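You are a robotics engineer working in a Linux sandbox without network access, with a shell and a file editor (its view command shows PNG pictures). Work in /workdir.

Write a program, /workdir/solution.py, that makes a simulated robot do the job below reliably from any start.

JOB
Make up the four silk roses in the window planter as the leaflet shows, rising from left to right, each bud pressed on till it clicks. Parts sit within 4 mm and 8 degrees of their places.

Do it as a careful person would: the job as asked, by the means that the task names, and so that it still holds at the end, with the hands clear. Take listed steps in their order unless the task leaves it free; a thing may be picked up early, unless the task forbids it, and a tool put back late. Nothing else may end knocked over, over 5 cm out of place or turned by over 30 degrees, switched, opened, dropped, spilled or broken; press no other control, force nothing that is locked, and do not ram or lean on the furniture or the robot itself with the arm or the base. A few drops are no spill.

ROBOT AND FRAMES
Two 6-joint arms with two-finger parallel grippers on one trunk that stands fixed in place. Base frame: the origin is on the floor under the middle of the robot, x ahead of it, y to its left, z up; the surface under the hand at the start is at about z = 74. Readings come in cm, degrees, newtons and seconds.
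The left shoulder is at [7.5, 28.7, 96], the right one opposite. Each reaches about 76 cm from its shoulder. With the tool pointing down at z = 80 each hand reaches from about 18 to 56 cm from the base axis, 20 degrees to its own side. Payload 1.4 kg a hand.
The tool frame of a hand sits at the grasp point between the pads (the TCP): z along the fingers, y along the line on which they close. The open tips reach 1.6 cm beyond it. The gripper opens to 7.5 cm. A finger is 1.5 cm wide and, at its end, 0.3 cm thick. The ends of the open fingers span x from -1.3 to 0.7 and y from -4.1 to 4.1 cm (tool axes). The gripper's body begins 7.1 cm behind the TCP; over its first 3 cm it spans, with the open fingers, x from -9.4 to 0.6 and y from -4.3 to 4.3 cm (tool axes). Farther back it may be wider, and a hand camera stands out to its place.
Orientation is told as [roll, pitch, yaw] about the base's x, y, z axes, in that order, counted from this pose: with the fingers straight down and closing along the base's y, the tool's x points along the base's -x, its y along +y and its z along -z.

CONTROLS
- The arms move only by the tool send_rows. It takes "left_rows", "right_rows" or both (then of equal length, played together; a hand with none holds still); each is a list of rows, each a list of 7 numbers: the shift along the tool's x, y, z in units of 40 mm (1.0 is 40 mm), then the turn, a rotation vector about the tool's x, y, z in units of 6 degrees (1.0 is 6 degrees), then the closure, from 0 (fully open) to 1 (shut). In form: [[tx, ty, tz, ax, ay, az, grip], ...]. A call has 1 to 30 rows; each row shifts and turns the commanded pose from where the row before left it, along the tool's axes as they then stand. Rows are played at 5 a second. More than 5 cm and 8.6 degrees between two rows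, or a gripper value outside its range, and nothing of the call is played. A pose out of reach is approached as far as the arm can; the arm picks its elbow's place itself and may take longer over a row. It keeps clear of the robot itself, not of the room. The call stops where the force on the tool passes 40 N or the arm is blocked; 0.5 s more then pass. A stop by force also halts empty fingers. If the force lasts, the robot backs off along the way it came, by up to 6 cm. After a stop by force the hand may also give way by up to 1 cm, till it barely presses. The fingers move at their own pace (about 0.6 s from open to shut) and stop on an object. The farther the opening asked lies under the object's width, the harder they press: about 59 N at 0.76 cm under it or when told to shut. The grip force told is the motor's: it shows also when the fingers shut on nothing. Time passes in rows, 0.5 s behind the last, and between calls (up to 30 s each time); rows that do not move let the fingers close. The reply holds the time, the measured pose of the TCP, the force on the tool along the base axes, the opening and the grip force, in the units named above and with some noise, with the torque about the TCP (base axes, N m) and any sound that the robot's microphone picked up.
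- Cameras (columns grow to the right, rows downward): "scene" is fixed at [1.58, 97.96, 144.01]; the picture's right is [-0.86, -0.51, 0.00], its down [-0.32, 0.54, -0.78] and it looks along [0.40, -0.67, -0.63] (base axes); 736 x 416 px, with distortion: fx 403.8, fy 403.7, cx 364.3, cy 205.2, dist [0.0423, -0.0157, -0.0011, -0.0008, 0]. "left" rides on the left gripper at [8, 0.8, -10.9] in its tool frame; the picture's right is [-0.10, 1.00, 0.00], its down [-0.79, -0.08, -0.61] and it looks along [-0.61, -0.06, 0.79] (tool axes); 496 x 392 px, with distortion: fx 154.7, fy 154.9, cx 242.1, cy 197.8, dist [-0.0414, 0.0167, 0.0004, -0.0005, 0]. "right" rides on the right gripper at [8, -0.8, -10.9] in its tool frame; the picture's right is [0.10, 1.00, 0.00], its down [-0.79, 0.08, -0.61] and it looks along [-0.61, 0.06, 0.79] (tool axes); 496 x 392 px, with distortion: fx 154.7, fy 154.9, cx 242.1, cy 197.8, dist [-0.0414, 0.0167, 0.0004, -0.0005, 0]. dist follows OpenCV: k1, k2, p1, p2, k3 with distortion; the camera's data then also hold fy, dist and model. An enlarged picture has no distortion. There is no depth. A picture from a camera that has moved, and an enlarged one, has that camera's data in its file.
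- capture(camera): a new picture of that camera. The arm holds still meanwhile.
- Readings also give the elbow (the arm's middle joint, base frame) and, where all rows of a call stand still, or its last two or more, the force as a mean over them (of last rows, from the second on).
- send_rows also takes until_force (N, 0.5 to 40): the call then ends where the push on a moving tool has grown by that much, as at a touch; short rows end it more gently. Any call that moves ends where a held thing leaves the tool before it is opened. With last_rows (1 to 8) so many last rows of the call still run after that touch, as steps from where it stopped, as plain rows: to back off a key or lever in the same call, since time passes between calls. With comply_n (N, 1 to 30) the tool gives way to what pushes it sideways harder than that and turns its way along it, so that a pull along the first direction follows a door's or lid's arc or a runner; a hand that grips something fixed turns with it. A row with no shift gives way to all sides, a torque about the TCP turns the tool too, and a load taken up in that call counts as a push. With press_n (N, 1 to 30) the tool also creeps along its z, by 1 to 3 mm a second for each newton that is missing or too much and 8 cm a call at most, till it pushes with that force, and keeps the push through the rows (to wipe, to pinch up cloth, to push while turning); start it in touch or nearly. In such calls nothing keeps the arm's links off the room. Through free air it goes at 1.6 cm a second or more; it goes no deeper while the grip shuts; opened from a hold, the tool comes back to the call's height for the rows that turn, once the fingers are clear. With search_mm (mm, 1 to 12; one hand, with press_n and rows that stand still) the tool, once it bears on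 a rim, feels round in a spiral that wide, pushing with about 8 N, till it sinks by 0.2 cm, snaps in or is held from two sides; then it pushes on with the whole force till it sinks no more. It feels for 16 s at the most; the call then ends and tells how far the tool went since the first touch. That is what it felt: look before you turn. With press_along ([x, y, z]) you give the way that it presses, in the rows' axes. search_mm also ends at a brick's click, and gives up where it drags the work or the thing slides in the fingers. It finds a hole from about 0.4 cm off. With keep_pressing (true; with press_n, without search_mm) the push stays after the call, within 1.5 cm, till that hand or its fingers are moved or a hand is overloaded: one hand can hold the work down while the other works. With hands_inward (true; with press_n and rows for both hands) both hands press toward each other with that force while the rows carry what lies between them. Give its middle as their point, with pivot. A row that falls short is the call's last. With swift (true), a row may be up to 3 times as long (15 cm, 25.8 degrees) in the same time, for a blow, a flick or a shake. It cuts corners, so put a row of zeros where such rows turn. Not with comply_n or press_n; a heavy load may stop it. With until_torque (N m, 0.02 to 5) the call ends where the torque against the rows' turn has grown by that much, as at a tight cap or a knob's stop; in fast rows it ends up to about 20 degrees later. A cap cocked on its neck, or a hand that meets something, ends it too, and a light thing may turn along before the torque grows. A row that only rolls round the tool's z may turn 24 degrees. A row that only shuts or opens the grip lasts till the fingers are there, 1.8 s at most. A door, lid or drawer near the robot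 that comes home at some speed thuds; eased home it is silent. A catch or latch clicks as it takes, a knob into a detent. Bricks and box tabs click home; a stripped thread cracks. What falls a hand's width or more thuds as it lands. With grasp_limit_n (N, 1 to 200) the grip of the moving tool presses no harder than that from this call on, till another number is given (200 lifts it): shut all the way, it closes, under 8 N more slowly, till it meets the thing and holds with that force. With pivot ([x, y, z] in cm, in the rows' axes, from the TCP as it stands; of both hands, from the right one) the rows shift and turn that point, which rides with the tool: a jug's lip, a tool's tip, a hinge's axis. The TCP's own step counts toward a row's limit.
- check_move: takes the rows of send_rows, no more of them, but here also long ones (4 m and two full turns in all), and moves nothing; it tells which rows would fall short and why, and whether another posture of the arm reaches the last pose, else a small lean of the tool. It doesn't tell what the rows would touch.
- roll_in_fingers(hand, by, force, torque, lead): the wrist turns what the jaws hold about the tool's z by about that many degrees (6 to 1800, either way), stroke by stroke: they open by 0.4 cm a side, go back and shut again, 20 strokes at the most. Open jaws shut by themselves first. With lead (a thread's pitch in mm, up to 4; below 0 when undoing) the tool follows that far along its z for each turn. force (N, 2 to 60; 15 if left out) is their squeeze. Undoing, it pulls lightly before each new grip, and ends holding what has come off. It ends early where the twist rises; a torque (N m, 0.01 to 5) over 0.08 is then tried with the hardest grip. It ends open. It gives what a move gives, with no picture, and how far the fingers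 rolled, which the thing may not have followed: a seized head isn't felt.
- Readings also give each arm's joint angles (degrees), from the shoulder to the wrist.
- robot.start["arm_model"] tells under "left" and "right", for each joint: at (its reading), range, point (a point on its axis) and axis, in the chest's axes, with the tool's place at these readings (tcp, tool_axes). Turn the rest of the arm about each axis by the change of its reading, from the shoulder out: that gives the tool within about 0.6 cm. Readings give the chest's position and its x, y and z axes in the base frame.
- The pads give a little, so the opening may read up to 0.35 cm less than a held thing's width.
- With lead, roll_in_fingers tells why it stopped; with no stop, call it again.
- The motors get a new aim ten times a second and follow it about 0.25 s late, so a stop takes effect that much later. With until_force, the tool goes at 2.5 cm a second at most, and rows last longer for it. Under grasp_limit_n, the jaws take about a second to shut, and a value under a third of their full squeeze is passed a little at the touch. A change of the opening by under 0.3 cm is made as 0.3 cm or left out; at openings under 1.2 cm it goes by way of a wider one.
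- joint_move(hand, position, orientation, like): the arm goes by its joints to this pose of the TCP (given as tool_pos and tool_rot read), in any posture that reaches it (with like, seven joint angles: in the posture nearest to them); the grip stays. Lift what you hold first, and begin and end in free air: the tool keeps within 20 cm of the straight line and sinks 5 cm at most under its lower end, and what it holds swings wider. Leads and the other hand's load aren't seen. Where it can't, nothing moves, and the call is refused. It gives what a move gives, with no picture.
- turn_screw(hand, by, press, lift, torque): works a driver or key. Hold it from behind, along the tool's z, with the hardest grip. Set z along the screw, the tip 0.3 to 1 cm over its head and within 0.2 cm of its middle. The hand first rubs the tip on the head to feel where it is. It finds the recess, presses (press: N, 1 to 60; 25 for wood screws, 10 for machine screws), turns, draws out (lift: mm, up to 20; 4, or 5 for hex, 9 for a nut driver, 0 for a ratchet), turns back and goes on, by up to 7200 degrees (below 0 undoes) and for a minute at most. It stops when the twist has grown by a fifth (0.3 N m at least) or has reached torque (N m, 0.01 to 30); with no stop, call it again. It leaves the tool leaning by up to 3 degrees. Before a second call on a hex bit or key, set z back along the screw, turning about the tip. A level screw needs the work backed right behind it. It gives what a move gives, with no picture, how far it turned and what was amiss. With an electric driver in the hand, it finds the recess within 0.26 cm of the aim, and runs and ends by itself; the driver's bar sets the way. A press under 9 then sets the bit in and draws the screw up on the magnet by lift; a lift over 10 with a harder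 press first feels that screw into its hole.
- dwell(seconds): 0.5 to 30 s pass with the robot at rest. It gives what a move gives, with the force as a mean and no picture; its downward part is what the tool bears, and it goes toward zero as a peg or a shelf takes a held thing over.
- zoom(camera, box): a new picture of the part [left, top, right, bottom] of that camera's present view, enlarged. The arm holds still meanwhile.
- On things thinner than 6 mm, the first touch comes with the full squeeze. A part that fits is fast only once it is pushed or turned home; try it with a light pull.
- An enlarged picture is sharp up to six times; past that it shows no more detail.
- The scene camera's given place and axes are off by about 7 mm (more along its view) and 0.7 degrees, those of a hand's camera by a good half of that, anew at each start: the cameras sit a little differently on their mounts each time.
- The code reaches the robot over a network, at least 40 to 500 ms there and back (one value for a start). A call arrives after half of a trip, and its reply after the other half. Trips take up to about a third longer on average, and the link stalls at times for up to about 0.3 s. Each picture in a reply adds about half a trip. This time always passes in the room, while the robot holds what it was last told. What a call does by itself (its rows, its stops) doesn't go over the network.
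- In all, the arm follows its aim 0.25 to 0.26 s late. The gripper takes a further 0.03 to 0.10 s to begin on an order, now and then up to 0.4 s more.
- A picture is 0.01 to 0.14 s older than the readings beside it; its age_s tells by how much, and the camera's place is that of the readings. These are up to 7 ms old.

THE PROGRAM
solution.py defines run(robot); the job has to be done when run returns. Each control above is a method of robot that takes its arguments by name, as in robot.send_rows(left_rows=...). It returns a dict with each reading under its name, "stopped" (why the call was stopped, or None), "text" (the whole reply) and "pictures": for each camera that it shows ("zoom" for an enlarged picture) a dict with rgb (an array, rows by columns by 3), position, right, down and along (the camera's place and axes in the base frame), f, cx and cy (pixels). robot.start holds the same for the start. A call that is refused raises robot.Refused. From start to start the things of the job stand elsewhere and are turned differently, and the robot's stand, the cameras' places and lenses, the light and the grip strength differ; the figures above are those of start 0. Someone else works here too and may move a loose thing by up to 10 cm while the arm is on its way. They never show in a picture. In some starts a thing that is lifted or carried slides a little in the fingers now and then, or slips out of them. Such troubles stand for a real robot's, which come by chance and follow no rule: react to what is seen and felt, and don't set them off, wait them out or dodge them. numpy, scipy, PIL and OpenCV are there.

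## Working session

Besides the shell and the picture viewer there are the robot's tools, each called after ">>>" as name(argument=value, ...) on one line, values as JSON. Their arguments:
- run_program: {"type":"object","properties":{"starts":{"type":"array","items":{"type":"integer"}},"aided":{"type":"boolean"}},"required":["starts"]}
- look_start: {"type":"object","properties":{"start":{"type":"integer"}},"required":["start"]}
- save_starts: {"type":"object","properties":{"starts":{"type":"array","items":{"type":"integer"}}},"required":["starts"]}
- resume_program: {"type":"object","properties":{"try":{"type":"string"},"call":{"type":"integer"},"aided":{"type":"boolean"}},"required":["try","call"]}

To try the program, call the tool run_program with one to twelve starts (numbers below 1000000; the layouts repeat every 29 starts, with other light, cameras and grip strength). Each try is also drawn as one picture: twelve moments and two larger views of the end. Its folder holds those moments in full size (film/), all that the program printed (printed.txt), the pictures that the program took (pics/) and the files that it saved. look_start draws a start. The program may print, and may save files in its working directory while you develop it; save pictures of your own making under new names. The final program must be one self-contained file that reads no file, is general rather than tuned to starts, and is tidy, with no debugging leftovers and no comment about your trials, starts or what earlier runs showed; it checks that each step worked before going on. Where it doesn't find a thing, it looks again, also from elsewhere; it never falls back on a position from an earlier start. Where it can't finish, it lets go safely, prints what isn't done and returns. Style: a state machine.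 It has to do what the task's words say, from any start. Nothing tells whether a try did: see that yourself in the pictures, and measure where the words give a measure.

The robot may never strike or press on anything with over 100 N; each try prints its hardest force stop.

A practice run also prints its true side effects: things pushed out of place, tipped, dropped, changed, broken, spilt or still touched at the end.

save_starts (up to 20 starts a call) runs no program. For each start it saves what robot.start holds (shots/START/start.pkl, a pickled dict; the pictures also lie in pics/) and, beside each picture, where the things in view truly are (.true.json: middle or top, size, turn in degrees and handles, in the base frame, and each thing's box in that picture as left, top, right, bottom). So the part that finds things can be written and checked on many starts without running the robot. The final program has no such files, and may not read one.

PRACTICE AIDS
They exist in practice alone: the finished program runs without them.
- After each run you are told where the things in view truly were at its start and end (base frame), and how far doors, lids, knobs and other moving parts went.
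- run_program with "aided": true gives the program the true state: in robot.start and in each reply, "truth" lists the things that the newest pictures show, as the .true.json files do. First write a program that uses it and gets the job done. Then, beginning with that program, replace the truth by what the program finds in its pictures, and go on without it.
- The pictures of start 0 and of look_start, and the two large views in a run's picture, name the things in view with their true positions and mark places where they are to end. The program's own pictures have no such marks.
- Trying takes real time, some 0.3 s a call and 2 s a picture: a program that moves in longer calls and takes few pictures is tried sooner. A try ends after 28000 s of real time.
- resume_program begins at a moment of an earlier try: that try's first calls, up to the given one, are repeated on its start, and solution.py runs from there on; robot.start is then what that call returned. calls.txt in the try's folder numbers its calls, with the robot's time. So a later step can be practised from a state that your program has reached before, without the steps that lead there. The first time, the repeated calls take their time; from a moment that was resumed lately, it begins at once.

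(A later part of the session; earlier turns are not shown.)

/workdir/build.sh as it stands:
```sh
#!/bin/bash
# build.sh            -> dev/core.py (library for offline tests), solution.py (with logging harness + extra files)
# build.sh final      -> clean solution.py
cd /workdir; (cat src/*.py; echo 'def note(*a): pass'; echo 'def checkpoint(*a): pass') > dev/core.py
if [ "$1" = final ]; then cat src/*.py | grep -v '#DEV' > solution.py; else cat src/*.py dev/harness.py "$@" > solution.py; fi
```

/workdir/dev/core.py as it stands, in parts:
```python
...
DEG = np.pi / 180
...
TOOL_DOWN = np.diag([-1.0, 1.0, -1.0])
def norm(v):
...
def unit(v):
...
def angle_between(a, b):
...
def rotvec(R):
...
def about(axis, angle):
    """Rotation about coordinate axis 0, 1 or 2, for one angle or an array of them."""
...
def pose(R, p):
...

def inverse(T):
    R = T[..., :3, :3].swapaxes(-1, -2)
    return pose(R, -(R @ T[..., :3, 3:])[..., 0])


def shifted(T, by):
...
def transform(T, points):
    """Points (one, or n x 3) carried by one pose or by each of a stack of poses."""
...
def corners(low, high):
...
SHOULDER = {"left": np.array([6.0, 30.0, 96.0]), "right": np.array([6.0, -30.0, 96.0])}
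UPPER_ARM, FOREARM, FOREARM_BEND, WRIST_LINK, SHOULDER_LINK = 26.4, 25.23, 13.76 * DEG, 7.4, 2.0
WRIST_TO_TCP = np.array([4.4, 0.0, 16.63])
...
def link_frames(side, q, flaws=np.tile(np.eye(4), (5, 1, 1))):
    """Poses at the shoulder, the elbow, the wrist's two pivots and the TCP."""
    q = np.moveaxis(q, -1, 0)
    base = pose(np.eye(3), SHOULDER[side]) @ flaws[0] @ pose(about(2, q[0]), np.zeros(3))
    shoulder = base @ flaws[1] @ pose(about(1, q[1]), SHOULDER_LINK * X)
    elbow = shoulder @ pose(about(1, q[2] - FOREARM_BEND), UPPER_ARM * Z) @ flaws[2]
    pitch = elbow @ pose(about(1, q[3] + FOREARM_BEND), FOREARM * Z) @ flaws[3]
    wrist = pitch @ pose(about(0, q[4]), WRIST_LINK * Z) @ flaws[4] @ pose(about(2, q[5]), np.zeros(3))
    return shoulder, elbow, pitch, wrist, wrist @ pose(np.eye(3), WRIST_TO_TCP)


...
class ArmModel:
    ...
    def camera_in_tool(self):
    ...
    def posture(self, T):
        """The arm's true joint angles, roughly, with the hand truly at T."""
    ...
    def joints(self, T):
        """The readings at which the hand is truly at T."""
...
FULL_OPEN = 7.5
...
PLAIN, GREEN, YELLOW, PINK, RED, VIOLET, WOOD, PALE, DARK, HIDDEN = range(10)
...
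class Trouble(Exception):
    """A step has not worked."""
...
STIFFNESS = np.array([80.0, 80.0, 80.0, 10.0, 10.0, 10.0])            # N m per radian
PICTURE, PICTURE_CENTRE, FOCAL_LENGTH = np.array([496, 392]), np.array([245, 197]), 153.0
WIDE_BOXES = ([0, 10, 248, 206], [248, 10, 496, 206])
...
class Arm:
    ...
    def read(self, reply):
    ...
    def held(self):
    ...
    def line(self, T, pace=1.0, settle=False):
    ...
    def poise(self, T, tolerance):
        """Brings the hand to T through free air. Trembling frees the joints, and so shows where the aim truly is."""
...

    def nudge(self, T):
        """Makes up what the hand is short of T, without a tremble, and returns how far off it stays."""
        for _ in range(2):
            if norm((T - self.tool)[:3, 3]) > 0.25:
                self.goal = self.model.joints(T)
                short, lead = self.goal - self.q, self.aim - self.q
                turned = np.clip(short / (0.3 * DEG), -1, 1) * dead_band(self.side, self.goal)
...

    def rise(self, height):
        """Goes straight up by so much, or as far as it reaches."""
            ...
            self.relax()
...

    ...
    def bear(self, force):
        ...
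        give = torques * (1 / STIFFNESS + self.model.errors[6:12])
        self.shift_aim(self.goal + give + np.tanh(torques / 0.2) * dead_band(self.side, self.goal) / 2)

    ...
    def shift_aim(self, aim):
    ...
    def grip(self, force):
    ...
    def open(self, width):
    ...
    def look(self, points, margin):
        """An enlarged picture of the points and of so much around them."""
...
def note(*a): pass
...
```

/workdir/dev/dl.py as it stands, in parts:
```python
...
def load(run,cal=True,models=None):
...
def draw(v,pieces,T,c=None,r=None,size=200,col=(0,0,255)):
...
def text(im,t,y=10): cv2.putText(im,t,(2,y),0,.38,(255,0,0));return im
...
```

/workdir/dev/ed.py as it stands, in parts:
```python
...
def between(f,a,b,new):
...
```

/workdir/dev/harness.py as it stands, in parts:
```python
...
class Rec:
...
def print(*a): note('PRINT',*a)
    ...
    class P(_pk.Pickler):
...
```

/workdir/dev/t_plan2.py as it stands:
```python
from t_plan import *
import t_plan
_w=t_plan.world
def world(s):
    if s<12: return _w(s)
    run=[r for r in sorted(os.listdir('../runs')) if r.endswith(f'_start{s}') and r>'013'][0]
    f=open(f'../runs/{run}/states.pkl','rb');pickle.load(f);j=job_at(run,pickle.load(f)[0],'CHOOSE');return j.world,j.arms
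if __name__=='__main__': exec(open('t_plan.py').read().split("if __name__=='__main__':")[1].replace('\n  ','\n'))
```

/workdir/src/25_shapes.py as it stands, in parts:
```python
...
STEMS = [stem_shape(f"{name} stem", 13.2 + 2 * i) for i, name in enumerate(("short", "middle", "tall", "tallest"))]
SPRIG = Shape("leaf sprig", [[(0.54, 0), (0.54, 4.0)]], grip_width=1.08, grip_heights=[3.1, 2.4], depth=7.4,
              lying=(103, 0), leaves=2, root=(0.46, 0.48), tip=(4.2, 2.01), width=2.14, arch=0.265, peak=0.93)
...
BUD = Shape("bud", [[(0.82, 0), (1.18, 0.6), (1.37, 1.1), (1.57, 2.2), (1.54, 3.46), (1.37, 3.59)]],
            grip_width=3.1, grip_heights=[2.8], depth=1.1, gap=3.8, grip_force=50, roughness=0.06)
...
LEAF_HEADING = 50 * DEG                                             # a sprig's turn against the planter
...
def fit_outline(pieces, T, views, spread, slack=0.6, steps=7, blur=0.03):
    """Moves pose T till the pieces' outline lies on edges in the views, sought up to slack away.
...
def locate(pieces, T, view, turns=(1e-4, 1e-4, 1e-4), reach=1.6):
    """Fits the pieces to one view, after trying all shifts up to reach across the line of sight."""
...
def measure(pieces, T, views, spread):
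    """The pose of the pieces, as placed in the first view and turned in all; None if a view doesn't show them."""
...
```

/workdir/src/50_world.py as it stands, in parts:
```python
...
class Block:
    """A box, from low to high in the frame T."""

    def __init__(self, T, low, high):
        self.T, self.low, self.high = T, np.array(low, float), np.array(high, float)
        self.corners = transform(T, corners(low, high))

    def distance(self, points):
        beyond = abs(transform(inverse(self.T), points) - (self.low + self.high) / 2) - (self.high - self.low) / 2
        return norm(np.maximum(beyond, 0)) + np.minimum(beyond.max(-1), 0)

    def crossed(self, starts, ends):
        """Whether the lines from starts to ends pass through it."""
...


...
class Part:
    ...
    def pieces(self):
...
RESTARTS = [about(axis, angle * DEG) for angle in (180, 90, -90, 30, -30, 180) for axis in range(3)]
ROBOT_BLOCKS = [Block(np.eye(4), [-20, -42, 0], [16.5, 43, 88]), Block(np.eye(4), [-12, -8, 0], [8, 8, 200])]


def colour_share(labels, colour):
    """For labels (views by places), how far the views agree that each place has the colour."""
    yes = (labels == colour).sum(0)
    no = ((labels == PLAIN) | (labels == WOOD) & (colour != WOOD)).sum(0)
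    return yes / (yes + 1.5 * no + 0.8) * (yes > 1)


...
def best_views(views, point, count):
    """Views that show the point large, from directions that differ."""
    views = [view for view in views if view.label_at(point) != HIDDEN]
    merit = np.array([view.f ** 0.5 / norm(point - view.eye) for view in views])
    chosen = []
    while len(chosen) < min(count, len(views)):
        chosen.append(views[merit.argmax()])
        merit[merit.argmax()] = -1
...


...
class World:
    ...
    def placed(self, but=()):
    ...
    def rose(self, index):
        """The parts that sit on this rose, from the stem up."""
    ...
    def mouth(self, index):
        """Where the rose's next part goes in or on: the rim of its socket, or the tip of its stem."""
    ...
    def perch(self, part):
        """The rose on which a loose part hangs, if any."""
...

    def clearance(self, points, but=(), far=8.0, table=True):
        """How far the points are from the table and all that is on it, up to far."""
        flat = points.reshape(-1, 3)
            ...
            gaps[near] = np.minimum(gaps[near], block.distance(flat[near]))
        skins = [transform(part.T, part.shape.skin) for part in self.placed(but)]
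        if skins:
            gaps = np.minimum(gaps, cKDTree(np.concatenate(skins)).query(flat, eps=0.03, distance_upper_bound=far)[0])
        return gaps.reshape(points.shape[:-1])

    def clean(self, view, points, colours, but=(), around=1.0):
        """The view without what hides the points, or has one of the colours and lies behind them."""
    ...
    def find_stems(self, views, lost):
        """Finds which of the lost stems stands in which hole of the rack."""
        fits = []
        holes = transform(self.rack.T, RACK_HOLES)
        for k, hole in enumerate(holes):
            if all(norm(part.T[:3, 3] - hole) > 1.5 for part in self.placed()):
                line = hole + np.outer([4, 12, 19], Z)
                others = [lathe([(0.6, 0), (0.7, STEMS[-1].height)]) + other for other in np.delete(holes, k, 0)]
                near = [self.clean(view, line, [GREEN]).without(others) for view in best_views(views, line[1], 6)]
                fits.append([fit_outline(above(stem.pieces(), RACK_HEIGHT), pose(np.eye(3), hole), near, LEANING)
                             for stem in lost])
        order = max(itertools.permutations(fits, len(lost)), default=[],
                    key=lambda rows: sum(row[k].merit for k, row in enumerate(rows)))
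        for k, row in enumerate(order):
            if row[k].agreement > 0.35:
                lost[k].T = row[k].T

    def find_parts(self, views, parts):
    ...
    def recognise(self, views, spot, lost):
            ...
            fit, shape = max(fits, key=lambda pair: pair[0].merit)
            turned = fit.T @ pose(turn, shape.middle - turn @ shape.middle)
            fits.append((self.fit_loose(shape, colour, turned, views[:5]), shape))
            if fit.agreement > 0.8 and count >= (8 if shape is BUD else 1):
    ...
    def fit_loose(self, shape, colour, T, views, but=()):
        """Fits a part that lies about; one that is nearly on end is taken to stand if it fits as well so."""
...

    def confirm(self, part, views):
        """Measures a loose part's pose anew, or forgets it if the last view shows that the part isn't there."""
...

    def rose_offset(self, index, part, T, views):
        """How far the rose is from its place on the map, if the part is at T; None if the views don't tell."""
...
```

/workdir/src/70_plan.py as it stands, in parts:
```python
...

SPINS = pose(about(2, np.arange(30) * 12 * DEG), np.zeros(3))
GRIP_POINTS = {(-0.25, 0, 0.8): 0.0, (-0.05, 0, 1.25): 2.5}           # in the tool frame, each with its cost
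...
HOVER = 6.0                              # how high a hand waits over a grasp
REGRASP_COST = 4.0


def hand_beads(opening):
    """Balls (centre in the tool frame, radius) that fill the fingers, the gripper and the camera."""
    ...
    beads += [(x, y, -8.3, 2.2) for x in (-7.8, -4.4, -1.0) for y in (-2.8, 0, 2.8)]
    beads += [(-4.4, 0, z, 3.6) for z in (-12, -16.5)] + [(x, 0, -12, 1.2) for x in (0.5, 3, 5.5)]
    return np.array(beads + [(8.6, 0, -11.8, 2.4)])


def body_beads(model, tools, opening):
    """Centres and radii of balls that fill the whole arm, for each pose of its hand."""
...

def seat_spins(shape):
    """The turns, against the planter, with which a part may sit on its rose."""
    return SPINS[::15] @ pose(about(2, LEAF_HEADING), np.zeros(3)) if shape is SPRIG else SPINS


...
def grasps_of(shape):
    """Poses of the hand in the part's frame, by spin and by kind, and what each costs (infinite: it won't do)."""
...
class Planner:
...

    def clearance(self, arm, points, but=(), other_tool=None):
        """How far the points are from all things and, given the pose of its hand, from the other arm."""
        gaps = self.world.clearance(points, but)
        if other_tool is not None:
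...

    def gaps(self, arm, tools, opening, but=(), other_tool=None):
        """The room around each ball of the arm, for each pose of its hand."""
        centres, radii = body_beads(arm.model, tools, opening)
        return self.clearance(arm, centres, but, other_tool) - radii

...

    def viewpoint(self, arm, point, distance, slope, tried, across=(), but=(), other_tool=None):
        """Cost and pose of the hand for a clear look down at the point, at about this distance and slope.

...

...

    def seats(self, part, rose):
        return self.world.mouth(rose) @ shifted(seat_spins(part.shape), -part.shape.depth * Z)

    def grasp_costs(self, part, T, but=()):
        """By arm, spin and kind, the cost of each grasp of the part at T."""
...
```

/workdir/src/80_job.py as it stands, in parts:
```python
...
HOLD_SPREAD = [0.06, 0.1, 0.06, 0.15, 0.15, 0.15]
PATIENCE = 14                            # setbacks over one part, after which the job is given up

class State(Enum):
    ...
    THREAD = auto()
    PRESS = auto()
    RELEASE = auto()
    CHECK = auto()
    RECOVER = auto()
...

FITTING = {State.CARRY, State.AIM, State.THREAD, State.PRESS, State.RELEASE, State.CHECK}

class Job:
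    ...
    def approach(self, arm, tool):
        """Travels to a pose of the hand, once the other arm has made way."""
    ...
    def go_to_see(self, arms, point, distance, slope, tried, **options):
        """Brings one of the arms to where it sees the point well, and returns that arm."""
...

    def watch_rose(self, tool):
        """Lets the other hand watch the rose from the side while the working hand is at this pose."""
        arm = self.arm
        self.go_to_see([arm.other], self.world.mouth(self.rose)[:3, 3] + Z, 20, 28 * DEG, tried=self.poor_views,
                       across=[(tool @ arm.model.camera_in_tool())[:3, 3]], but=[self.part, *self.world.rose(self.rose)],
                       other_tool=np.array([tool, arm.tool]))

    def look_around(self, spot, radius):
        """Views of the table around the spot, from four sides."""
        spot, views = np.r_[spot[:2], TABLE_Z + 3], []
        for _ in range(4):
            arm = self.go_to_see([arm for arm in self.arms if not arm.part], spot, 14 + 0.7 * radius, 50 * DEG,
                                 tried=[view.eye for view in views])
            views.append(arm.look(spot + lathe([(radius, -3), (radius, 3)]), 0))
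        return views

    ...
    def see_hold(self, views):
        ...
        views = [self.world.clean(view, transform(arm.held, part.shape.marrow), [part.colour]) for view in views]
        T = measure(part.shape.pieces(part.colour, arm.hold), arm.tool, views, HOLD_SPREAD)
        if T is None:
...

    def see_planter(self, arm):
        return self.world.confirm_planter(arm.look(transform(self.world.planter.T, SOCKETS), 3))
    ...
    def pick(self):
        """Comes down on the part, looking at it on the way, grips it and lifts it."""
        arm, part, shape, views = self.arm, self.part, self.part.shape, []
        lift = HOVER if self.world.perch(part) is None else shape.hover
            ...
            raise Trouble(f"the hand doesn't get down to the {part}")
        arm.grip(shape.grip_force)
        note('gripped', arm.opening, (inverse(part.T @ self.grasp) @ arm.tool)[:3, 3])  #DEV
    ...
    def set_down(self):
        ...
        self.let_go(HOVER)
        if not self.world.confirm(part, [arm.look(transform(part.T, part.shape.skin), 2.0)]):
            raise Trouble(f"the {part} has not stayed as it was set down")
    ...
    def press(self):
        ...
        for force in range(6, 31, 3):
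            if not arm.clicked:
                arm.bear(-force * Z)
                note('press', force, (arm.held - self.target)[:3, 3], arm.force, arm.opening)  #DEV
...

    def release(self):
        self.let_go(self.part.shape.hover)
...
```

```bash
cd /workdir && cat dev/t_yaw.py; grep -E "^END" runs/014*/log.txt; ls runs/014_start0 | grep -v '^f[0-9]'; python - <<'EOF'
import re,collections
for s in (0,1,4,6):
    L=[l.split() for l in open(f'/workdir/runs/014_start{s}/log.txt') if l.startswith('==')]
    c=collections.Counter();t=collections.Counter();n=collections.Counter()
    for a,b in zip(L,L[1:]): c[a[1]]+=int(b[7])-int(a[7]);t[a[1]]+=int(b[5])-int(a[5]);n[a[1]]+=1
    print(s,{k:(n[k],c[k],t[k]) for k in c})
EOF
```

```text
from dl import *
for run in sys.argv[1:]:
    L=open(f'/workdir/runs/{run}/log.txt').read().split('\n');out={}
    for i,l in enumerate(L):
        if l.startswith(('== CHECK','== AIM')):
            n=int(l.split()[3]);job=job_at(run,n,l.split()[1]);w=job.world;R=w.rose(job.rose)
            if job.part.shape is SPRIG and 'CHECK' in l: sp=job.part
            elif len(R)>1: sp=R[1]
            else: continue
            try: views=[view_at(run,k,job) for k in (n+1,n+2)]
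            except KeyError: continue
            seats=job.planner.seats(sp,job.rose);T=seats[0]
            V=[w.clean(v,transform(T,SPRIG.skin),[GREEN],[sp,R[0]]) for v in views]
            fits=[max((locate(SPRIG.pieces(GREEN),T@pose(about(2,a*DEG),np.zeros(3)),v,(0.01,0.01,0.15),0.8) for a in (-15,0,15)),key=lambda f:f.merit) for v in V]
            out.setdefault(job.rose,[]).append(f"{job.part.shape.name.split()[-1][:3]}{l[3]}:"+'/'.join(f'{rotvec(f.T[:3,:3]@T[:3,:3].T)[2]/DEG:.0f}' if f.found[0]>8 else '-' for f in fits))
    print(run,'planter',np.arctan2(w.planter.T[1,0],w.planter.T[0,0])/DEG)
    for k in sorted(out): print(' ',k,*out[k])
runs/014_start0/log.txt:END done 20 t 1764.30 cpu 114.01
runs/014_start1/log.txt:END done 20 t 2197.90 cpu 127.95
runs/014_start3/log.txt:END done 10 t 2342.00 cpu 134.94
runs/014_start4/log.txt:END done 20 t 2059.00 cpu 73.05
runs/014_start6/log.txt:END done 20 t 1716.90 cpu 89.56
runs/014_start8/log.txt:END done 11 t 1000.90 cpu 63.99
calls.txt
film
film.png
log.txt
pics
printed.txt
rec.pkl
solution.py
states.pkl
0 {'SURVEY': (1, 33, 123), 'CHOOSE': (29, 40, 0), 'PICK': (28, 10, 678), 'CARRY': (25, 22, 410), 'AIM': (22, 4, 175), 'THREAD': (22, 0, 172), 'RELEASE': (20, 0, 85), 'CHECK': (20, 2, 0), 'RECOVER': (7, 2, 24), 'SET_DOWN': (3, 0, 35), 'SEARCH': (1, 1, 22), 'PRESS': (4, 0, 29)}
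1 {'SURVEY': (1, 32, 125), 'CHOOSE': (28, 37, 0), 'PICK': (27, 9, 652), 'CARRY': (31, 36, 535), 'AIM': (28, 5, 299), 'THREAD': (27, 0, 205), 'RECOVER': (13, 0, 52), 'RELEASE': (20, 1, 87), 'CHECK': (20, 2, 0), 'SEARCH': (5, 5, 137), 'SET_DOWN': (3, 0, 38), 'PRESS': (7, 1, 54)}
4 {'SURVEY': (1, 30, 154), 'CHOOSE': (23, 8, 0), 'PICK': (22, 8, 637), 'CARRY': (29, 11, 563), 'AIM': (27, 9, 272), 'THREAD': (25, 2, 223), 'RELEASE': (20, 0, 105), 'CHECK': (20, 4, 0), 'RECOVER': (7, 1, 29), 'SET_DOWN': (2, 0, 28), 'PRESS': (4, 0, 35)}
6 {'SURVEY': (1, 33, 116), 'CHOOSE': (27, 14, 0), 'PICK': (26, 10, 639), 'CARRY': (24, 15, 381), 'AIM': (22, 1, 167), 'THREAD': (21, 1, 155), 'RELEASE': (20, 1, 82), 'CHECK': (20, 6, 0), 'RECOVER': (6, 0, 16), 'SEARCH': (4, 7, 95), 'SET_DOWN': (2, 0, 26), 'PRESS': (4, 1, 29)}
```

```bash
cd /workdir && cat > /tmp/e2.py <<'EOF'
import sys,re;sys.path.insert(0,'dev');from ed import *
# ---- world
sub(50,'''    """A box, from low to high in the frame T."""

    def __init__(self, T, low, high):
        self.T, self.low, self.high = T, np.array(low, float), np.array(high, float)
        self.corners = transform(T, corners(low, high))

    def distance(self, points):
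        beyond = abs(transform(inverse(self.T), points) - (self.low + self.high) / 2) - (self.high - self.low) / 2
        return norm(np.maximum(beyond, 0)) + np.minimum(beyond.max(-1), 0)
''','''    """A box, from low to high in the frame T, whose edges may be rounded."""
    rounding = 0  #DEV

    def __init__(self, T, low, high, rounding=0.0):
        self.T, self.low, self.high, self.rounding = T, np.array(low, float), np.array(high, float), rounding
        self.corners = transform(T, corners(low, high))

    def distance(self, points):
        local = transform(inverse(self.T), points)
        beyond = np.maximum(local - self.high, self.low - local) + self.rounding
        return norm(np.maximum(beyond, 0)) + np.minimum(beyond.max(-1), 0) - self.rounding
''')
between(50,"ROBOT_BLOCKS =","\n\n\ndef colour_share",'''# The robot's deck, its mast and the columns under its shoulders.
ROBOT_BLOCKS = [Block(np.eye(4), [-20, -42.4, 0], [15.5, 42.4, 85]), Block(np.eye(4), [-12, -6, 0], [6, 6, 200]),
                *(Block(pose(np.eye(3), top), [-5.6, -5.6, -20], [5.6, 5.6, 5.6], 5.6) for top in SHOULDER.values())]''')
sub(50,'''    def clearance(self, points, but=(), far=8.0, table=True):
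        """How far the points are from the table and all that is on it, up to far."""''','''    def clearance(self, points, but=(), lift=0.0, far=8.0, table=True):
        """How far the points stay from the table and all that is on it, up to far, as they come down by lift."""''')
sub(50,'''        skins = [transform(part.T, part.shape.skin) for part in self.placed(but)]
        if skins:
            gaps = np.minimum(gaps, cKDTree(np.concatenate(skins)).query(flat, eps=0.03, distance_upper_bound=far)[0])
''','''        if skins := [transform(part.T, part.shape.skin) for part in self.placed(but)]:
            swept = np.concatenate(skins) - np.arange(0, lift + 0.1, 0.6)[:, None, None] * Z
            tree = cKDTree(swept.reshape(-1, 3), balanced_tree=False)
            gaps = np.minimum(gaps, tree.query(flat, eps=0.03, distance_upper_bound=far)[0])
''')
between(50,"    def confirm(self, part, views):","    def rose_offset",'''    def confirm(self, part, view):
        """Measures a loose part's pose anew, or forgets it if the view shows that the part isn't there."""
        view = self.clean(view, transform(part.T, part.shape.marrow), [part.colour], [part])
        tilt = 0.12 if abs(part.T[2, 2]) < 0.99 else 1.5 * DEG
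        fit = fit_outline(part.pieces(), part.T, [view], [tilt, tilt, 0.2, 0.3, 0.3, 0.17], slack=0.7)
        note('confirm', fit, transform(fit.T, part.shape.middle) - part.middle)  #DEV
        shown = fit.found[0] > (0.5 if part.shape in STEMS else 0.68) * fit.sought[0] - 1
        part.T = fit.T if shown and norm(transform(fit.T - part.T, part.shape.middle)) < 0.7 else None
        return part.T is not None

''')
open('src/50_world.py','a').write('''    def rose_twist(self, index, views):
        """How far the rose's leaves are turned from their place on the map; None if the views don't tell."""
        stem, sprig = self.rose(index)[:2]
        views = [self.clean(view, transform(sprig.T, SPRIG.skin), [GREEN], [stem, sprig]) for view in views]
        fits = [locate(sprig.pieces(), sprig.T @ turn, view, (0.01, 0.01, 0.15), reach=0.8)
                for view in views for turn in spun(np.array([0, 15, -15]) * DEG)]
        fit = max(fits, key=lambda fit: fit.merit)
        note('twist', fit, np.array([(rotvec(f.T[:3, :3] @ sprig.T[:3, :3].T)[2] / DEG, f.merit) for f in fits]).ravel())  #DEV
        return rotvec(fit.T[:3, :3] @ sprig.T[:3, :3].T)[2] if fit.merit > 5 else None


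''')
s=open('src/50_world.py').read().replace('for view in views])\n\n\n    def rose_twist','for view in views])\n\n    def rose_twist');open('src/50_world.py','w').write(s)
sub(10,'''def inverse(T):''','''def spun(angle):
    return pose(about(2, angle), np.zeros(3))


def turned(R, centre):
    return pose(R, centre - R @ centre)


def inverse(T):''')
sub(10,"pose(about(2, q[0]), np.zeros(3))","spun(q[0])")
sub(10,"pose(about(2, q[5]), np.zeros(3))","spun(q[5])")
sub(50,'''            turned = fit.T @ pose(turn, shape.middle - turn @ shape.middle)
            fits.append((self.fit_loose(shape, colour, turned, views[:5]), shape))''','''            fits.append((self.fit_loose(shape, colour, fit.T @ turned(turn, shape.middle), views[:5]), shape))''')
# ---- planner
sub(70,"SPINS = pose(about(2, np.arange(30) * 12 * DEG), np.zeros(3))","SPINS = spun(np.arange(30) * 12 * DEG)")
sub(70,"SPINS[::15] @ pose(about(2, LEAF_HEADING), np.zeros(3))","SPINS[::15] @ spun(LEAF_HEADING)")
sub(70,'''[(x, 0, -12, 1.2) for x in (0.5, 3, 5.5)]
    return np.array(beads + [(8.6, 0, -11.8, 2.4)])''','''[(x, 0, -12, 1.0) for x in (0.3, 1.8, 3.3, 4.8, 6.3)]
    return np.array(beads + [(8.65, 0, -11.9, 1.9)])''')
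sub(70,"REGRASP_COST = 4.0\n","REGRASP_COST = 4.0\nFINGER_BEADS = 44\n")
sub(70,'''def seat_spins(shape):''','''def own_gaps(model, tools):
    """The room that the robot, which goes by its readings, sees between the hand and its own body."""
    shoulder, *_, hand = link_frames(model.side, model.posture(tools) - model.errors[:6])
    beads, upper_arm = hand_beads(0)[FINGER_BEADS:], Block(np.eye(4), [-4.7, -4.7, 0], [4.7, 4.7, UPPER_ARM], 4.7)
    distances = [block.distance(transform(hand, beads[:, :3])) for block in ROBOT_BLOCKS]
    distances.append(upper_arm.distance(transform(inverse(shoulder) @ hand, beads[:, :3])))
    return (np.min(distances, 0) - beads[:, 3]).min(-1, keepdims=True) - 1.0


def seat_spins(shape):''')
sub(70,'''    def clearance(self, arm, points, but=(), other_tool=None):
        """How far the points are from all things and, given the pose of its hand, from the other arm."""
        gaps = self.world.clearance(points, but)''','''    def clearance(self, arm, points, other_tool=None, **options):
        """How far the points are from all things and, given the pose of its hand, from the other arm."""
        gaps = self.world.clearance(points, **options)''')
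sub(70,'''    def gaps(self, arm, tools, opening, but=(), other_tool=None):''','''    def gaps(self, arm, tools, opening, **options):''')
sub(70,"return self.clearance(arm, centres, but, other_tool) - radii","return np.concatenate([self.clearance(arm, centres, **options) - radii, own_gaps(arm.model, tools)], -1)")
between(70,"    def viewpoint(","    def seats(",'''    def viewpoint(self, arm, point, distance, slope, tried, drawback=None, but=(), other_tool=None):
        """Cost and pose of the hand for a clear look down at the point, at about this distance and slope.

        The look is to differ from those from the places tried; drawback tells what else each place costs.
        """
        low, high = [-np.pi, slope - 15 * DEG, 1, -50 * DEG, 0], [np.pi, slope + 20 * DEG, 2.6, 50 * DEG, 80 * DEG]
        bearing, dip, stretch, turn, pitch = self.random.uniform(low, high, (16000, 5)).T
        eyes = point - (distance * stretch)[:, None] * (about(2, bearing) @ about(1, dip) @ X)
        R, camera = about(2, bearing + turn) @ about(1, -pitch) @ TOOL_DOWN, arm.model.camera_in_tool()
        tools = pose(R, eyes - R @ camera[:3, 3])
        local = transform(inverse(tools @ camera), point)
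        column, row = local[:, :2].T / np.maximum(local[:, 2], 1e-3)
        usable = (abs(column) < 0.8) & (row > -0.85) & (row < -0.4) & (arm.model.slack(tools) > 5 * DEG)
        tools, eyes, costs = tools[usable], eyes[usable], (1.5 * stretch + ((dip - slope) / (25 * DEG)) ** 2)[usable]
        for eye in tried:
            costs += 2.5 * np.exp(-(angle_between(eyes - point, eye - point) / (25 * DEG)) ** 2)
        other_tool = arm.other.tool if other_tool is None else other_tool
        lines = point + unit(eyes - point)[:, None] * np.r_[-12:0:3, 3:distance:1.5][:, None]
        costs += 0.6 * np.clip(2.5 - self.clearance(arm, lines, other_tool, but=but), 0, 2.5).sum(1)
        costs += drawback(eyes) if drawback else 0
        costs[self.gaps(arm, tools, FULL_OPEN, other_tool=other_tool).min(1) < 2.5] = np.inf
        return (costs.min(), tools[costs.argmin()]) if usable.any() else (np.inf, None)

    def hand_costs(self, arm, tools, opening, lift, but=()):
        """What it costs to come down from so high to each pose of the hand; infinite where it can't be done."""
        costs = np.full(tools.shape[:-2], np.inf)
        slack = np.minimum(arm.model.slack(tools), arm.model.slack(shifted(tools, lift * Z)))
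        usable = (slack > 4 * DEG) & (tools[..., 2, 2] < 0.1)
        tools = tools[usable]
        eyes = transform(tools, arm.model.camera_in_tool()[:3, 3]) + 2 * Z
        unseen = sum(block.crossed(eyes, transform(tools, Z)) for block in (self.world.planter, self.world.rack))
        gaps = self.gaps(arm, tools, opening, but=but, lift=lift, far=6.0)
        gaps[:, FINGER_BEADS:] -= 0.3
        tight = np.where(gaps.min(1) > -0.2, 10 * (np.maximum(0.7 - gaps, 0) ** 3).sum(1), np.inf)
        costs[usable] = 8 * DEG / slack[usable] + (tools[:, 2, 1] / 0.35) ** 2 + 1.5 * unseen + tight
        return costs

    def fitting_costs(self, arm, part, rose, tools):
        """The same at the part's seat. A hand that leans outward sees best, but its soft wrist can't press far out."""
        costs = self.hand_costs(arm, tools, part.shape.open_width, part.shape.hover, [part, *self.world.rose(rose)[:1]])
        lean = np.arctan2(-tools[..., 2, 0], -tools[..., 2, 2]) / DEG
        costs += np.where(lean > -12, ((lean - 32) / 20) ** 2 + (np.minimum(lean, 0) / 7) ** 2, np.inf)
        if part.shape is BUD:
            lever = norm(tools[..., :2, :3] @ (WRIST_TO_TCP + (WRIST_LINK + 0.8) * Z))
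            costs += np.interp(lever, [11.5, 15], [0, 6])
        return costs

''')
# ---- arm
between(60,"    def nudge(","    def rise(","")
sub(60,'''        self.shift_aim(self.goal + give + np.tanh''','''        give *= MOST_GIVE / max(abs(give).max(), MOST_GIVE)
        self.shift_aim(self.goal + give + np.tanh''')
sub(60,"PICTURE, PICTURE_CENTRE","MOST_GIVE = 15.5 * DEG                   # with a joint much farther from its aim, the arm counts as blocked\nPICTURE, PICTURE_CENTRE")
# ---- job
sub(80,"    PRESS = auto()\n","    PRESS = auto()\n    STRAIGHTEN = auto()\n")
sub(80,"State.PRESS, State.RELEASE, State.CHECK}","State.PRESS, State.STRAIGHTEN, State.RELEASE, State.CHECK}")
between(80,"    def watch_rose(","    def look_around",'''    def watch_rose(self, tool):
        """Lets the other hand watch the rose from the side, past the fingers of the working hand at this pose."""
        arm, shape, point = self.arm, self.part.shape, self.world.mouth(self.rose)[:3, 3] + Z
        half, own_sight = shape.grip_width / 2, unit((point - (tool @ arm.model.camera_in_tool())[:3, 3])[:2])
        fingers = [Block(tool, [-1.3, y, -3], [0.6, y + 0.5, 1.6]) for y in (-half - 0.5, half)]

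        def drawback(eyes):
            hidden = sum(finger.crossed(eyes[:, None], transform(tool @ arm.hold, shape.marrow)) for finger in fingers)
            alike = (unit((point - eyes)[:, :2]) @ own_sight) ** 2
            return 4 * hidden.mean(1) ** 2 + 1.2 * alike / (1.01 - alike)

        self.go_to_see([arm.other], point, 20, 28 * DEG, self.poor_views, drawback=drawback,
                       but=[self.part, *self.world.rose(self.rose)], other_tool=np.array([tool, arm.tool]))

''')
between(80,"        T = measure(part.shape.pieces(part.colour, arm.hold), arm.tool, views, HOLD_SPREAD)","    def see_planter",'''        fits = []
        for pivot, spin in HOLD_SLIPS:
            hold = turned(about(1, pivot), 0.8 * Z) @ arm.hold @ spun(spin)
            fits.append((locate(part.shape.pieces(part.colour, hold), arm.tool, views[0], HOLD_SPREAD[:3]), hold))
            if fits[0][0].agreement > 0.75:
                break
        hold = max(fits, key=lambda pair: pair[0].merit * (1.5 if pair is fits[0] else 1))[1]
        if len(fits) > 1: note('slips', np.array([f.merit for f, _ in fits]))  #DEV
        T = measure(part.shape.pieces(part.colour, hold), arm.tool, views, HOLD_SPREAD)
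        if T is None:
            raise Trouble(f"the {part} doesn't show in the hand")
        note('hold', rotvec((inverse(arm.tool) @ T @ hold @ inverse(arm.hold))[:3, :3]) / DEG, 'at', transform(inverse(arm.tool) @ T @ hold, part.shape.grip_heights[0] * Z), arm.opening)  #DEV
        arm.hold = inverse(arm.tool) @ T @ hold

''')
sub(80,"PATIENCE = 14","HOLD_SLIPS = np.radians([(0, 0), (0, 24), (0, -24), (14, 0), (-14, 0), (30, 0), (-30, 0)])     # tilt and spin in the jaws\nPATIENCE = 14")
between(80,"        arm, part, shape, views = self.arm","        arm.grip(shape.grip_force)",'''        arm, part, shape, planned = self.arm, self.part, self.part.shape, self.part.T @ self.grasp
        lift = HOVER if self.world.perch(part) is None else shape.hover
        self.trail, self.poor_views, arm.clicked = part.middle, [], False
        self.poor_grasps.append(planned)

        def grasp_in_sight():
            if not self.world.confirm(part, arm.look(transform(part.T, shape.skin), 1.5)):
                raise Trouble(f"the {part} is no longer where it was")
            return shifted(planned, transform(part.T @ self.grasp - planned, Z))

        arm.closure = 1 - shape.open_width / FULL_OPEN
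        self.approach(arm, shifted(planned, HOVER * Z))
        if not self.see_planter(arm):
            raise Trouble("the planter is no longer where it was")
        tool = grasp_in_sight()
        for attempt, tolerance in enumerate((0.25, 0.35, 0.6)):
            arm.poise(shifted(tool, 0.6 * HOVER * Z), 0.2)
            arm.line(tool if attempt else grasp_in_sight(), 0.5)
            tool = grasp_in_sight()
            note('at grasp', (arm.tool - tool)[:3, 3])  #DEV
            if norm((tool - arm.tool)[:3, 3]) < tolerance:
                break
        else:
            raise Trouble(f"the hand doesn't get down to the {part}")
''')
sub(80,"self.world.confirm(part, [arm.look(transform(part.T, part.shape.skin), 2.0)])","self.world.confirm(part, arm.look(transform(part.T, part.shape.skin), 2.0))")
between(80,'''        if not arm.clicked:
            raise Trouble(f"the {self.part} doesn't click")''',"    def release(",'''        return State.STRAIGHTEN if arm.clicked else State.RELEASE

    def straighten(self):
        """Turns the finished rose by its bud till the leaves point as they should."""
        arm, sprig = self.arm, self.world.rose(self.rose)[1]
        for _ in range(3):
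            views = [hand.look(transform(sprig.T, SPRIG.skin), 1.5) for hand in (arm, arm.other)]
            twist = self.world.rose_twist(self.rose, views)
            if twist is None or abs(twist) < 3.5 * DEG:
                break
            tool = turned(about(2, -twist), arm.held[:3, 3]) @ arm.tool
            if arm.model.slack(shifted(tool, np.outer([0, BUD.hover], Z))).min() < 2 * DEG:
                break
            arm.line(tool, 0.5)
        return State.RELEASE

''')
EOF
python /tmp/e2.py && ./build.sh && cd dev && (timeout 550 python t_plan2.py 0 1 2 3 4 5 6 7 8 9 10 11 > /tmp/pa.txt 2>&1 & timeout 550 python t_plan2.py 12 13 14 15 16 17 18 19 20 21 22 23 > /tmp/pb.txt 2>&1; wait; cat /tmp/pa.txt /tmp/pb.txt)
```

```text
0 22s L0 L1 L0 L1 | L0 L0 L1 L33**(h12 d0) | L3 L3 L2 R3 | L1 L0 L1 R1 | R19**(h0 d0) L3 L3 L3 |
1 24s L0 L1 L0 L1 | L0 L0 L0 L51**(h30 d0) | L3 L2 L2 L5 | L1 L1 L1 R1 | L3 R14(h0 d0) L8* L3 |
2 10s L1 L1 L0 L1 | L0 L0 L0 L11 | L2 L2 L2 R6 | L1 L1 R1 R1 | L3 L3 L5 L3 |
3 14s L0 L0 L0 L0 | L0 L0 L0 L0 | L3 R4 L8 L8 | L0 R2 R5* L0 | L3 L3 L3 L5 |
4 7s L0 L0 L0 L0 | L0 L0 L0 L0 | L1 L2 L3 L3 | L1 L1 R5* L0 | L3 L3 L3 L3 |
5 5s L0 L0 L0 L0 | L0 L1 L1 L0 | L3 L2 L3 L3 | L2 R1 R1 R0 | L3 L3 L3 L3 |
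6 7s L0 L0 L0 L0 | L0 L1 L1 L0 | L3 L3 L3 L3 | R5* L1 L2 R1 | L3 L3 L16(h0 d0) L3 |
7 18s L0 L0 L0 L0 | L0 L0 L0 L1 | L3 L8** L4 L2 | L0 L0 R2 L1 | L3 L3 L3 R15(h0 d0) |
8 6s L0 L1 L0 L0 | L0 L0 L0 L1 | L3 L2 L3 L4 | L0 L0 L1 R1 | L3 R7* R12 L3 |
9 17s L0 L0 L0 L0 | L1 L0 L0 L0 | L2 L3 L3 L8 | L0 L0 R2 L1 | L3 L4 R13**(h1 d0) R12**(h0 d0) |
10 17s L0 L0 L0 L1 | L0 L0 L1 L1 | L2 L2 L2 R3 | L5 L0 R1 R1 | L3 R12**(h0 d0) L5 R10 |
11 21s L0 L0 L0 L0 | L0 L0 L33**(h7 d0) L1 | L3 L27(h23 d0) L2 R3 | R1 R1 R0 R0 | L3 R5 L8* L3 |
12 7s L0 L1 L0 L0 | L0 L0 L0 L2 | L2 L3 L9 L1 | L0 L0 L0 L0 | L4 L3 L3 L3 |
13 9s L0 L0 L0 L0 | L0 L0 L1 L1 | L3 L2 L3 R4 | L0 L0 R5* R1 | L3 R7* L3 L3 |
14 9s L0 L1 L1 L1 | L0 L0 L1 L0 | L14(h7 d0) L1 L7 L3 | L0 L0 L2 R1 | L3 L3 L3 L3 |
15 10s L0 L0 L0 L0 | L0 L0 L26(h9 d0) L0 | L3 L3 L5 L3 | L0 R5* L1 L0 | L3 L3 L3 L3 |
16 5s L0 L0 L0 L0 | L1 L0 L0 L1 | L1 L1 L2 L2 | L1 L0 L0 R0 | L3 L3 R17(h0 d0) L3 |
17 13s L0 L0 L0 L0 | L0 L0 L0 L1 | L2 L2 L22(h17 d0) L4 | L1 L0 R1 L0 | R9* L3 L3 R12**(h0 d0) |
18 11s L0 L0 L0 L0 | L0 L0 L0 L1 | L3 L4 L3 R9 | L1 R5* L1 L1 | L3 L4 L3 L3 |
19 9s L0 L0 L0 L0 | L0 L3 L0 L0 | L1 L9 L2 L1 | L5 R5* L0 R1 | L3 L3 L3 L3 |
20 21s L0 L0 L0 L0 | L0 L30**(h9 d0) L0 L1 | L4 L2 L3 L8 | L0 L0 L1 R1 | L3 L3 L7 L3 |
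21 40s L0 L0 L0 L1 | L29**(h7 d0) L0 L1 L1 | L3 L3 L3 R2 | L1 L1 R0 R1 | R26**(h3 d0) R6 L3 R3 |
22 53s L0 L1 L0 L1 | L0 L0 L0 L1 | L1 Linf(hinf d0) L7 Linf(hinf d0) | R5* R3 R1 L0 | L3 R7* L3 R16(h0 d2) |
23 21s L0 L0 L0 L0 | L0 L0 L0 L1 | L7 L3 L3 L12(h11 d0) | L0 L1 R1 Linf(hinf d0) | L3 L3 L3 L3 |
```

```bash
cd /workdir/dev && cat > t_why.py <<'EOF'
from t_plan2 import *
ims=[]
for s in map(int,sys.argv[1:]):
    W,arms=world(s);P=Planner(W,arms)
    run=f'009_start{s}' if s<12 else [r for r in sorted(os.listdir('../runs')) if r.endswith(f'_start{s}') and r>'013'][0]
    V=None
    first=[P.grasp_costs(p,p.T).min() for p in W.parts]
    for i,p in enumerate(W.parts):
        if P.grasp_costs(p,p.T,[q for q in W.parts if q.shape is p.shape and q is not p]).min()>9.5:
            G,own=grasps_of(p.shape);print(s,p,p.middle,p.T[:3,2],'at first',first[i],'in planter',transform(inverse(W.planter.T),p.middle));res=[]
            for a in arms:
                T=p.T@G;sl=a.model.slack(T);sl6=a.model.slack(shifted(T,6*Z));ok=(own<np.inf)&(sl>-3*DEG)&(T[...,2,2]<.1)
                if not ok.any(): continue
                g=P.gaps(a,T[ok],p.shape.open_width,lift=6);g[:,44:]-=.3;idx=np.argwhere(ok);g0=P.gaps(a,T[ok],p.shape.open_width)
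                for k in np.argsort(-np.minimum(g.min(1),0.7)-np.minimum(sl[ok],.1)*3)[:3]:
                    sp,kind=idx[k];t=T[sp,kind];b=g[k].argmin();print('   ',a.side,'pt',kind//36,'own %.1f lean %.0f side %.0f slack %.0f %.0f'%(own[sp,kind],np.arctan2(-t[2,0],-t[2,2])/DEG,np.arcsin(t[2,1])/DEG,sl[sp,kind]/DEG,sl6[sp,kind]/DEG),'gaps %.2f %.2f'%(g[k].min(),g0[k].min()),'bead',b,np.r_[body_beads(a.model,t,p.shape.open_width)[0],[0*Z]][b],(a.model.joints(t)/DEG).round())
            V=V or load(run,models={a.side:a.model for a in arms})[1][:54]
            ims+=[text(draw(v,p.pieces(),p.T,r=12,size=300),f'{s} {p}') for v in best_views(V,p.middle,2)]
        p.T=P.seats(p,i%4)[0];p.rose=i%4
ims+=[ims[0]*0]*(-len(ims)%4)
cv2.imwrite('../pics/m.png',np.vstack([np.hstack(ims[i:i+4]) for i in range(0,len(ims),4)]))
print(len(hand_beads(1)))
EOF
python t_why.py 22 23 11 17 1
```

```text
22 calyx [59.17  3.12 74.9 ] [ 0. -0.  1.] at first 5.280245589263702 in planter [10.98  8.68  0.78]
    left pt 1 own 2.5 lean 50 side -0 slack 7 3 gaps -0.06 -0.06 bead 42 [55.16  6.77 79.89] [-17.  77.  39.  40.  47.  57.]
    left pt 0 own 0.0 lean 50 side -0 slack 7 2 gaps -0.30 -0.30 bead 42 [55.19  6.56 79.45] [-17.  78.  38.  40.  47.  57.]
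    left pt 1 own 3.0 lean 30 side 0 slack 5 -5 gaps -1.01 -0.59 bead 56 [50.94  3.11 85.9 ] [-28.  75.  37.  43. -12. -25.]
    right pt 1 own 2.5 lean 40 side 0 slack -0 -10 gaps -0.10 -0.10 bead 35 [55.24  2.91 78.9 ] [ 27.  78.  34.  34. -23. -29.]
    right pt 1 own 2.5 lean 50 side 0 slack 26 25 gaps -0.43 -0.40 bead 60 [51.63 -9.98 77.14] [ 25.  69.  59.   9. -28. -27.]
    right pt 0 own 0.0 lean 40 side 0 slack -2 -12 gaps -0.12 -0.12 bead 43 [54.53  2.26 80.15] [ 27.  80.  33.  34. -23. -29.]
22 calyx [58.55 14.41 74.92] [ 0. -0.  1.] at first 2.87978339347464 in planter [-0.32  8.34  0.8 ]
    left pt 1 own 2.5 lean 30 side 0 slack 9 -1 gaps 0.02 0.02 bead 34 [55.02 15.2  79.34] [-11.  72.  40.  56.  30.  64.]
    left pt 0 own 0.0 lean 30 side 0 slack 9 0 gaps -0.00 -0.00 bead 34 [55.03 15.15 78.85] [-11.  73.  40.  55.  29.  64.]
    left pt 1 own 2.5 lean 40 side 0 slack 21 17 gaps -0.28 -0.13 bead 60 [55.62 28.68 79.85] [-8. 68. 53. 45. 39. 65.]
    right pt 1 own 3.0 lean 60 side 0 slack 13 14 gaps -3.10 -2.59 bead 53 [49.69 11.6  85.77] [44. 79. 46. -0. 21. 11.]
    right pt 1 own 2.5 lean 50 side 0 slack 2 0 gaps -2.95 -2.00 bead 53 [52.64  9.16 87.22] [39. 80. 36. 15. -4. -5.]
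    right pt 0 own 0.0 lean 50 side 0 slack -1 -3 gaps -2.98 -2.14 bead 53 [52.8   9.3  86.78] [39. 82. 34. 16. -4. -5.]
23 calyx [55.8   7.46 74.69] [ 0. -0.  1.] at first 3.3665306076837638 in planter [14.07  7.68  0.61]
    left pt 1 own 3.0 lean 20 side 0 slack 13 5 gaps 0.10 0.64 bead 52 [52.69  9.42 84.44] [-25.  69.  46.  50. -13. -44.]
    left pt 0 own 0.5 lean 20 side 0 slack 14 6 gaps 0.07 0.15 bead 52 [52.66  9.41 83.95] [-25.  69.  46.  49. -13. -44.]
    left pt 1 own 2.5 lean 20 side 0 slack 9 -1 gaps -0.22 -0.22 bead 35 [52.54  9.41 79.4 ] [-26.  71.  42.  56. -16. -57.]
    right pt 1 own 3.0 lean 50 side 0 slack 12 8 gaps -0.32 -0.14 bead 60 [55.68 -8.2  76.93] [ 28.  74.  45.  27. -44. -51.]
    right pt 0 own 0.5 lean 50 side 0 slack 11 8 gaps -0.40 -0.33 bead 60 [55.68 -7.98 76.49] [ 28.  75.  44.  27. -44. -51.]
    right pt 1 own 2.5 lean 30 side 0 slack 7 -1 gaps -0.82 -0.82 bead 35 [51.92  9.05 79.1 ] [38. 73. 41. 33.  3.  6.]
23 violet petal ring [69.57  1.21 75.06] [-0. -0.  1.] at first inf in planter [21.09 21.08  0.98]
    left pt 1 own 2.5 lean 60 side 0 slack 14 15 gaps -1.95 -1.65 bead 66 [45.66  7.98 95.2 ] [-29.  78.  46.  -2. -21. -16.]
    left pt 0 own 0.0 lean 60 side 0 slack 20 21 gaps -2.18 -1.88 bead 67 [52.    9.99 92.5 ] [-23.  76.  51.  -8.   5.  -1.]
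    left pt 0 own 0.0 lean 60 side 0 slack 12 13 gaps -2.29 -1.99 bead 66 [45.92  7.96 94.72] [-28.  80.  44.  -1. -21. -16.]
    right pt 1 own 2.5 lean 60 side -0 slack 16 17 gaps -1.30 -1.00 bead 60 [58.23 -9.71 74.9 ] [ 22.  76.  50.  -9. -20. -13.]
    right pt 1 own 2.5 lean 60 side -0 slack 22 22 gaps -1.30 -1.00 bead 60 [56.21 -7.12 74.9 ] [ 25.  74.  55. -13.  -7.  -5.]
    right pt 1 own 2.5 lean 60 side -0 slack 21 22 gaps -1.30 -1.00 bead 60 [54.77 -4.16 74.9 ] [ 28.  74.  55. -13.   6.   3.]
11 calyx [30.45 16.39 74.94] [0. 0. 1.] at first 16.138186629658968 in planter [-8.2 -9.6  1. ]
    left pt 1 own 3.0 lean 0 side -0 slack 53 42 gaps -0.16 -0.16 bead 4 [27.81 16.45 75.19] [-34.  30. 121.  33.   1.  48.]
    left pt 1 own 2.5 lean 0 side -0 slack 52 42 gaps -0.16 -0.16 bead 4 [27.85 16.45 75.19] [-36.  30. 122.  33.   2.  58.]
    left pt 1 own 2.5 lean -0 side 0 slack 11 11 gaps -0.16 -0.16 bead 1 [27.85 16.45 75.19] [ -21.   24.  132.   29.    1. -108.]
    right pt 1 own 3.0 lean 0 side 0 slack 5 -7 gaps -0.16 -0.16 bead 1 [29.57 13.89 75.19] [  65.   72.   39.   73.   -0. -111.]
    right pt 1 own 3.0 lean -10 side 0 slack 10 9 gaps -0.24 -0.24 bead 1 [29.61 13.89 75.11] [  68.   68.   48.   65.   10. -108.]
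    right pt 0 own 0.5 lean -10 side 0 slack 10 10 gaps -0.26 -0.26 bead 7 [29.37 13.84 75.17] [  68.   69.   48.   64.   10. -108.]
17 calyx [21.72 30.3  75.01] [-0. -0.  1.] at first 17.1741080456164 in planter [ -7.23 -17.22   0.9 ]
    left pt 1 own 2.5 lean 0 side 0 slack 17 23 gaps -0.09 -0.09 bead 5 [24.13 31.28 75.26] [-12.   6. 158.  15.   4.  55.]
    left pt 1 own 2.5 lean 0 side -0 slack 16 22 gaps -0.09 -0.09 bead 4 [24.28 29.82 75.26] [ 19.   5. 159.  14.   3. -59.]
    left pt 1 own 2.5 lean 0 side -0 slack 18 24 gaps -0.09 -0.09 bead 4 [24.12 29.3  75.26] [ 17.   7. 157.  15.   3. -49.]
    right pt 1 own 2.5 lean 40 side -0 slack 11 5 gaps -0.35 -0.35 bead 4 [24.42 30.63 75.  ] [ 68.  72.  45.  32. -31. -34.]
    right pt 1 own 2.5 lean 40 side -0 slack 23 20 gaps -0.35 -0.35 bead 4 [24.43 30.06 75.  ] [ 69.  67.  56.  21. -23. -22.]
    right pt 1 own 2.5 lean 40 side -0 slack 26 23 gaps -0.35 -0.35 bead 4 [24.33 30.06 75.  ] [73. 66. 59. 15. -6.  0.]
1 leaf sprig [50.85 48.12 74.93] [ 0.97  0.13 -0.23] at first inf in planter [-24.75   3.27   0.98]
    left pt 3 own 10.5 lean 27 side -0 slack 61 58 gaps -0.11 -0.02 bead 16 [50.73 46.41 75.66] [24. 46. 93. 13.  9. 13.]
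    left pt 3 own 5.6 lean 17 side -0 slack 45 40 gaps -0.19 -0.19 bead 18 [52.89 46.58 77.33] [23. 53. 77. 32.  6. 13.]
    left pt 1 own 11.1 lean 37 side -0 slack 70 70 gaps -0.28 -0.28 bead 23 [50.38 49.89 76.14] [ 25.  44. 105.  -5.  12.  12.]
61
```

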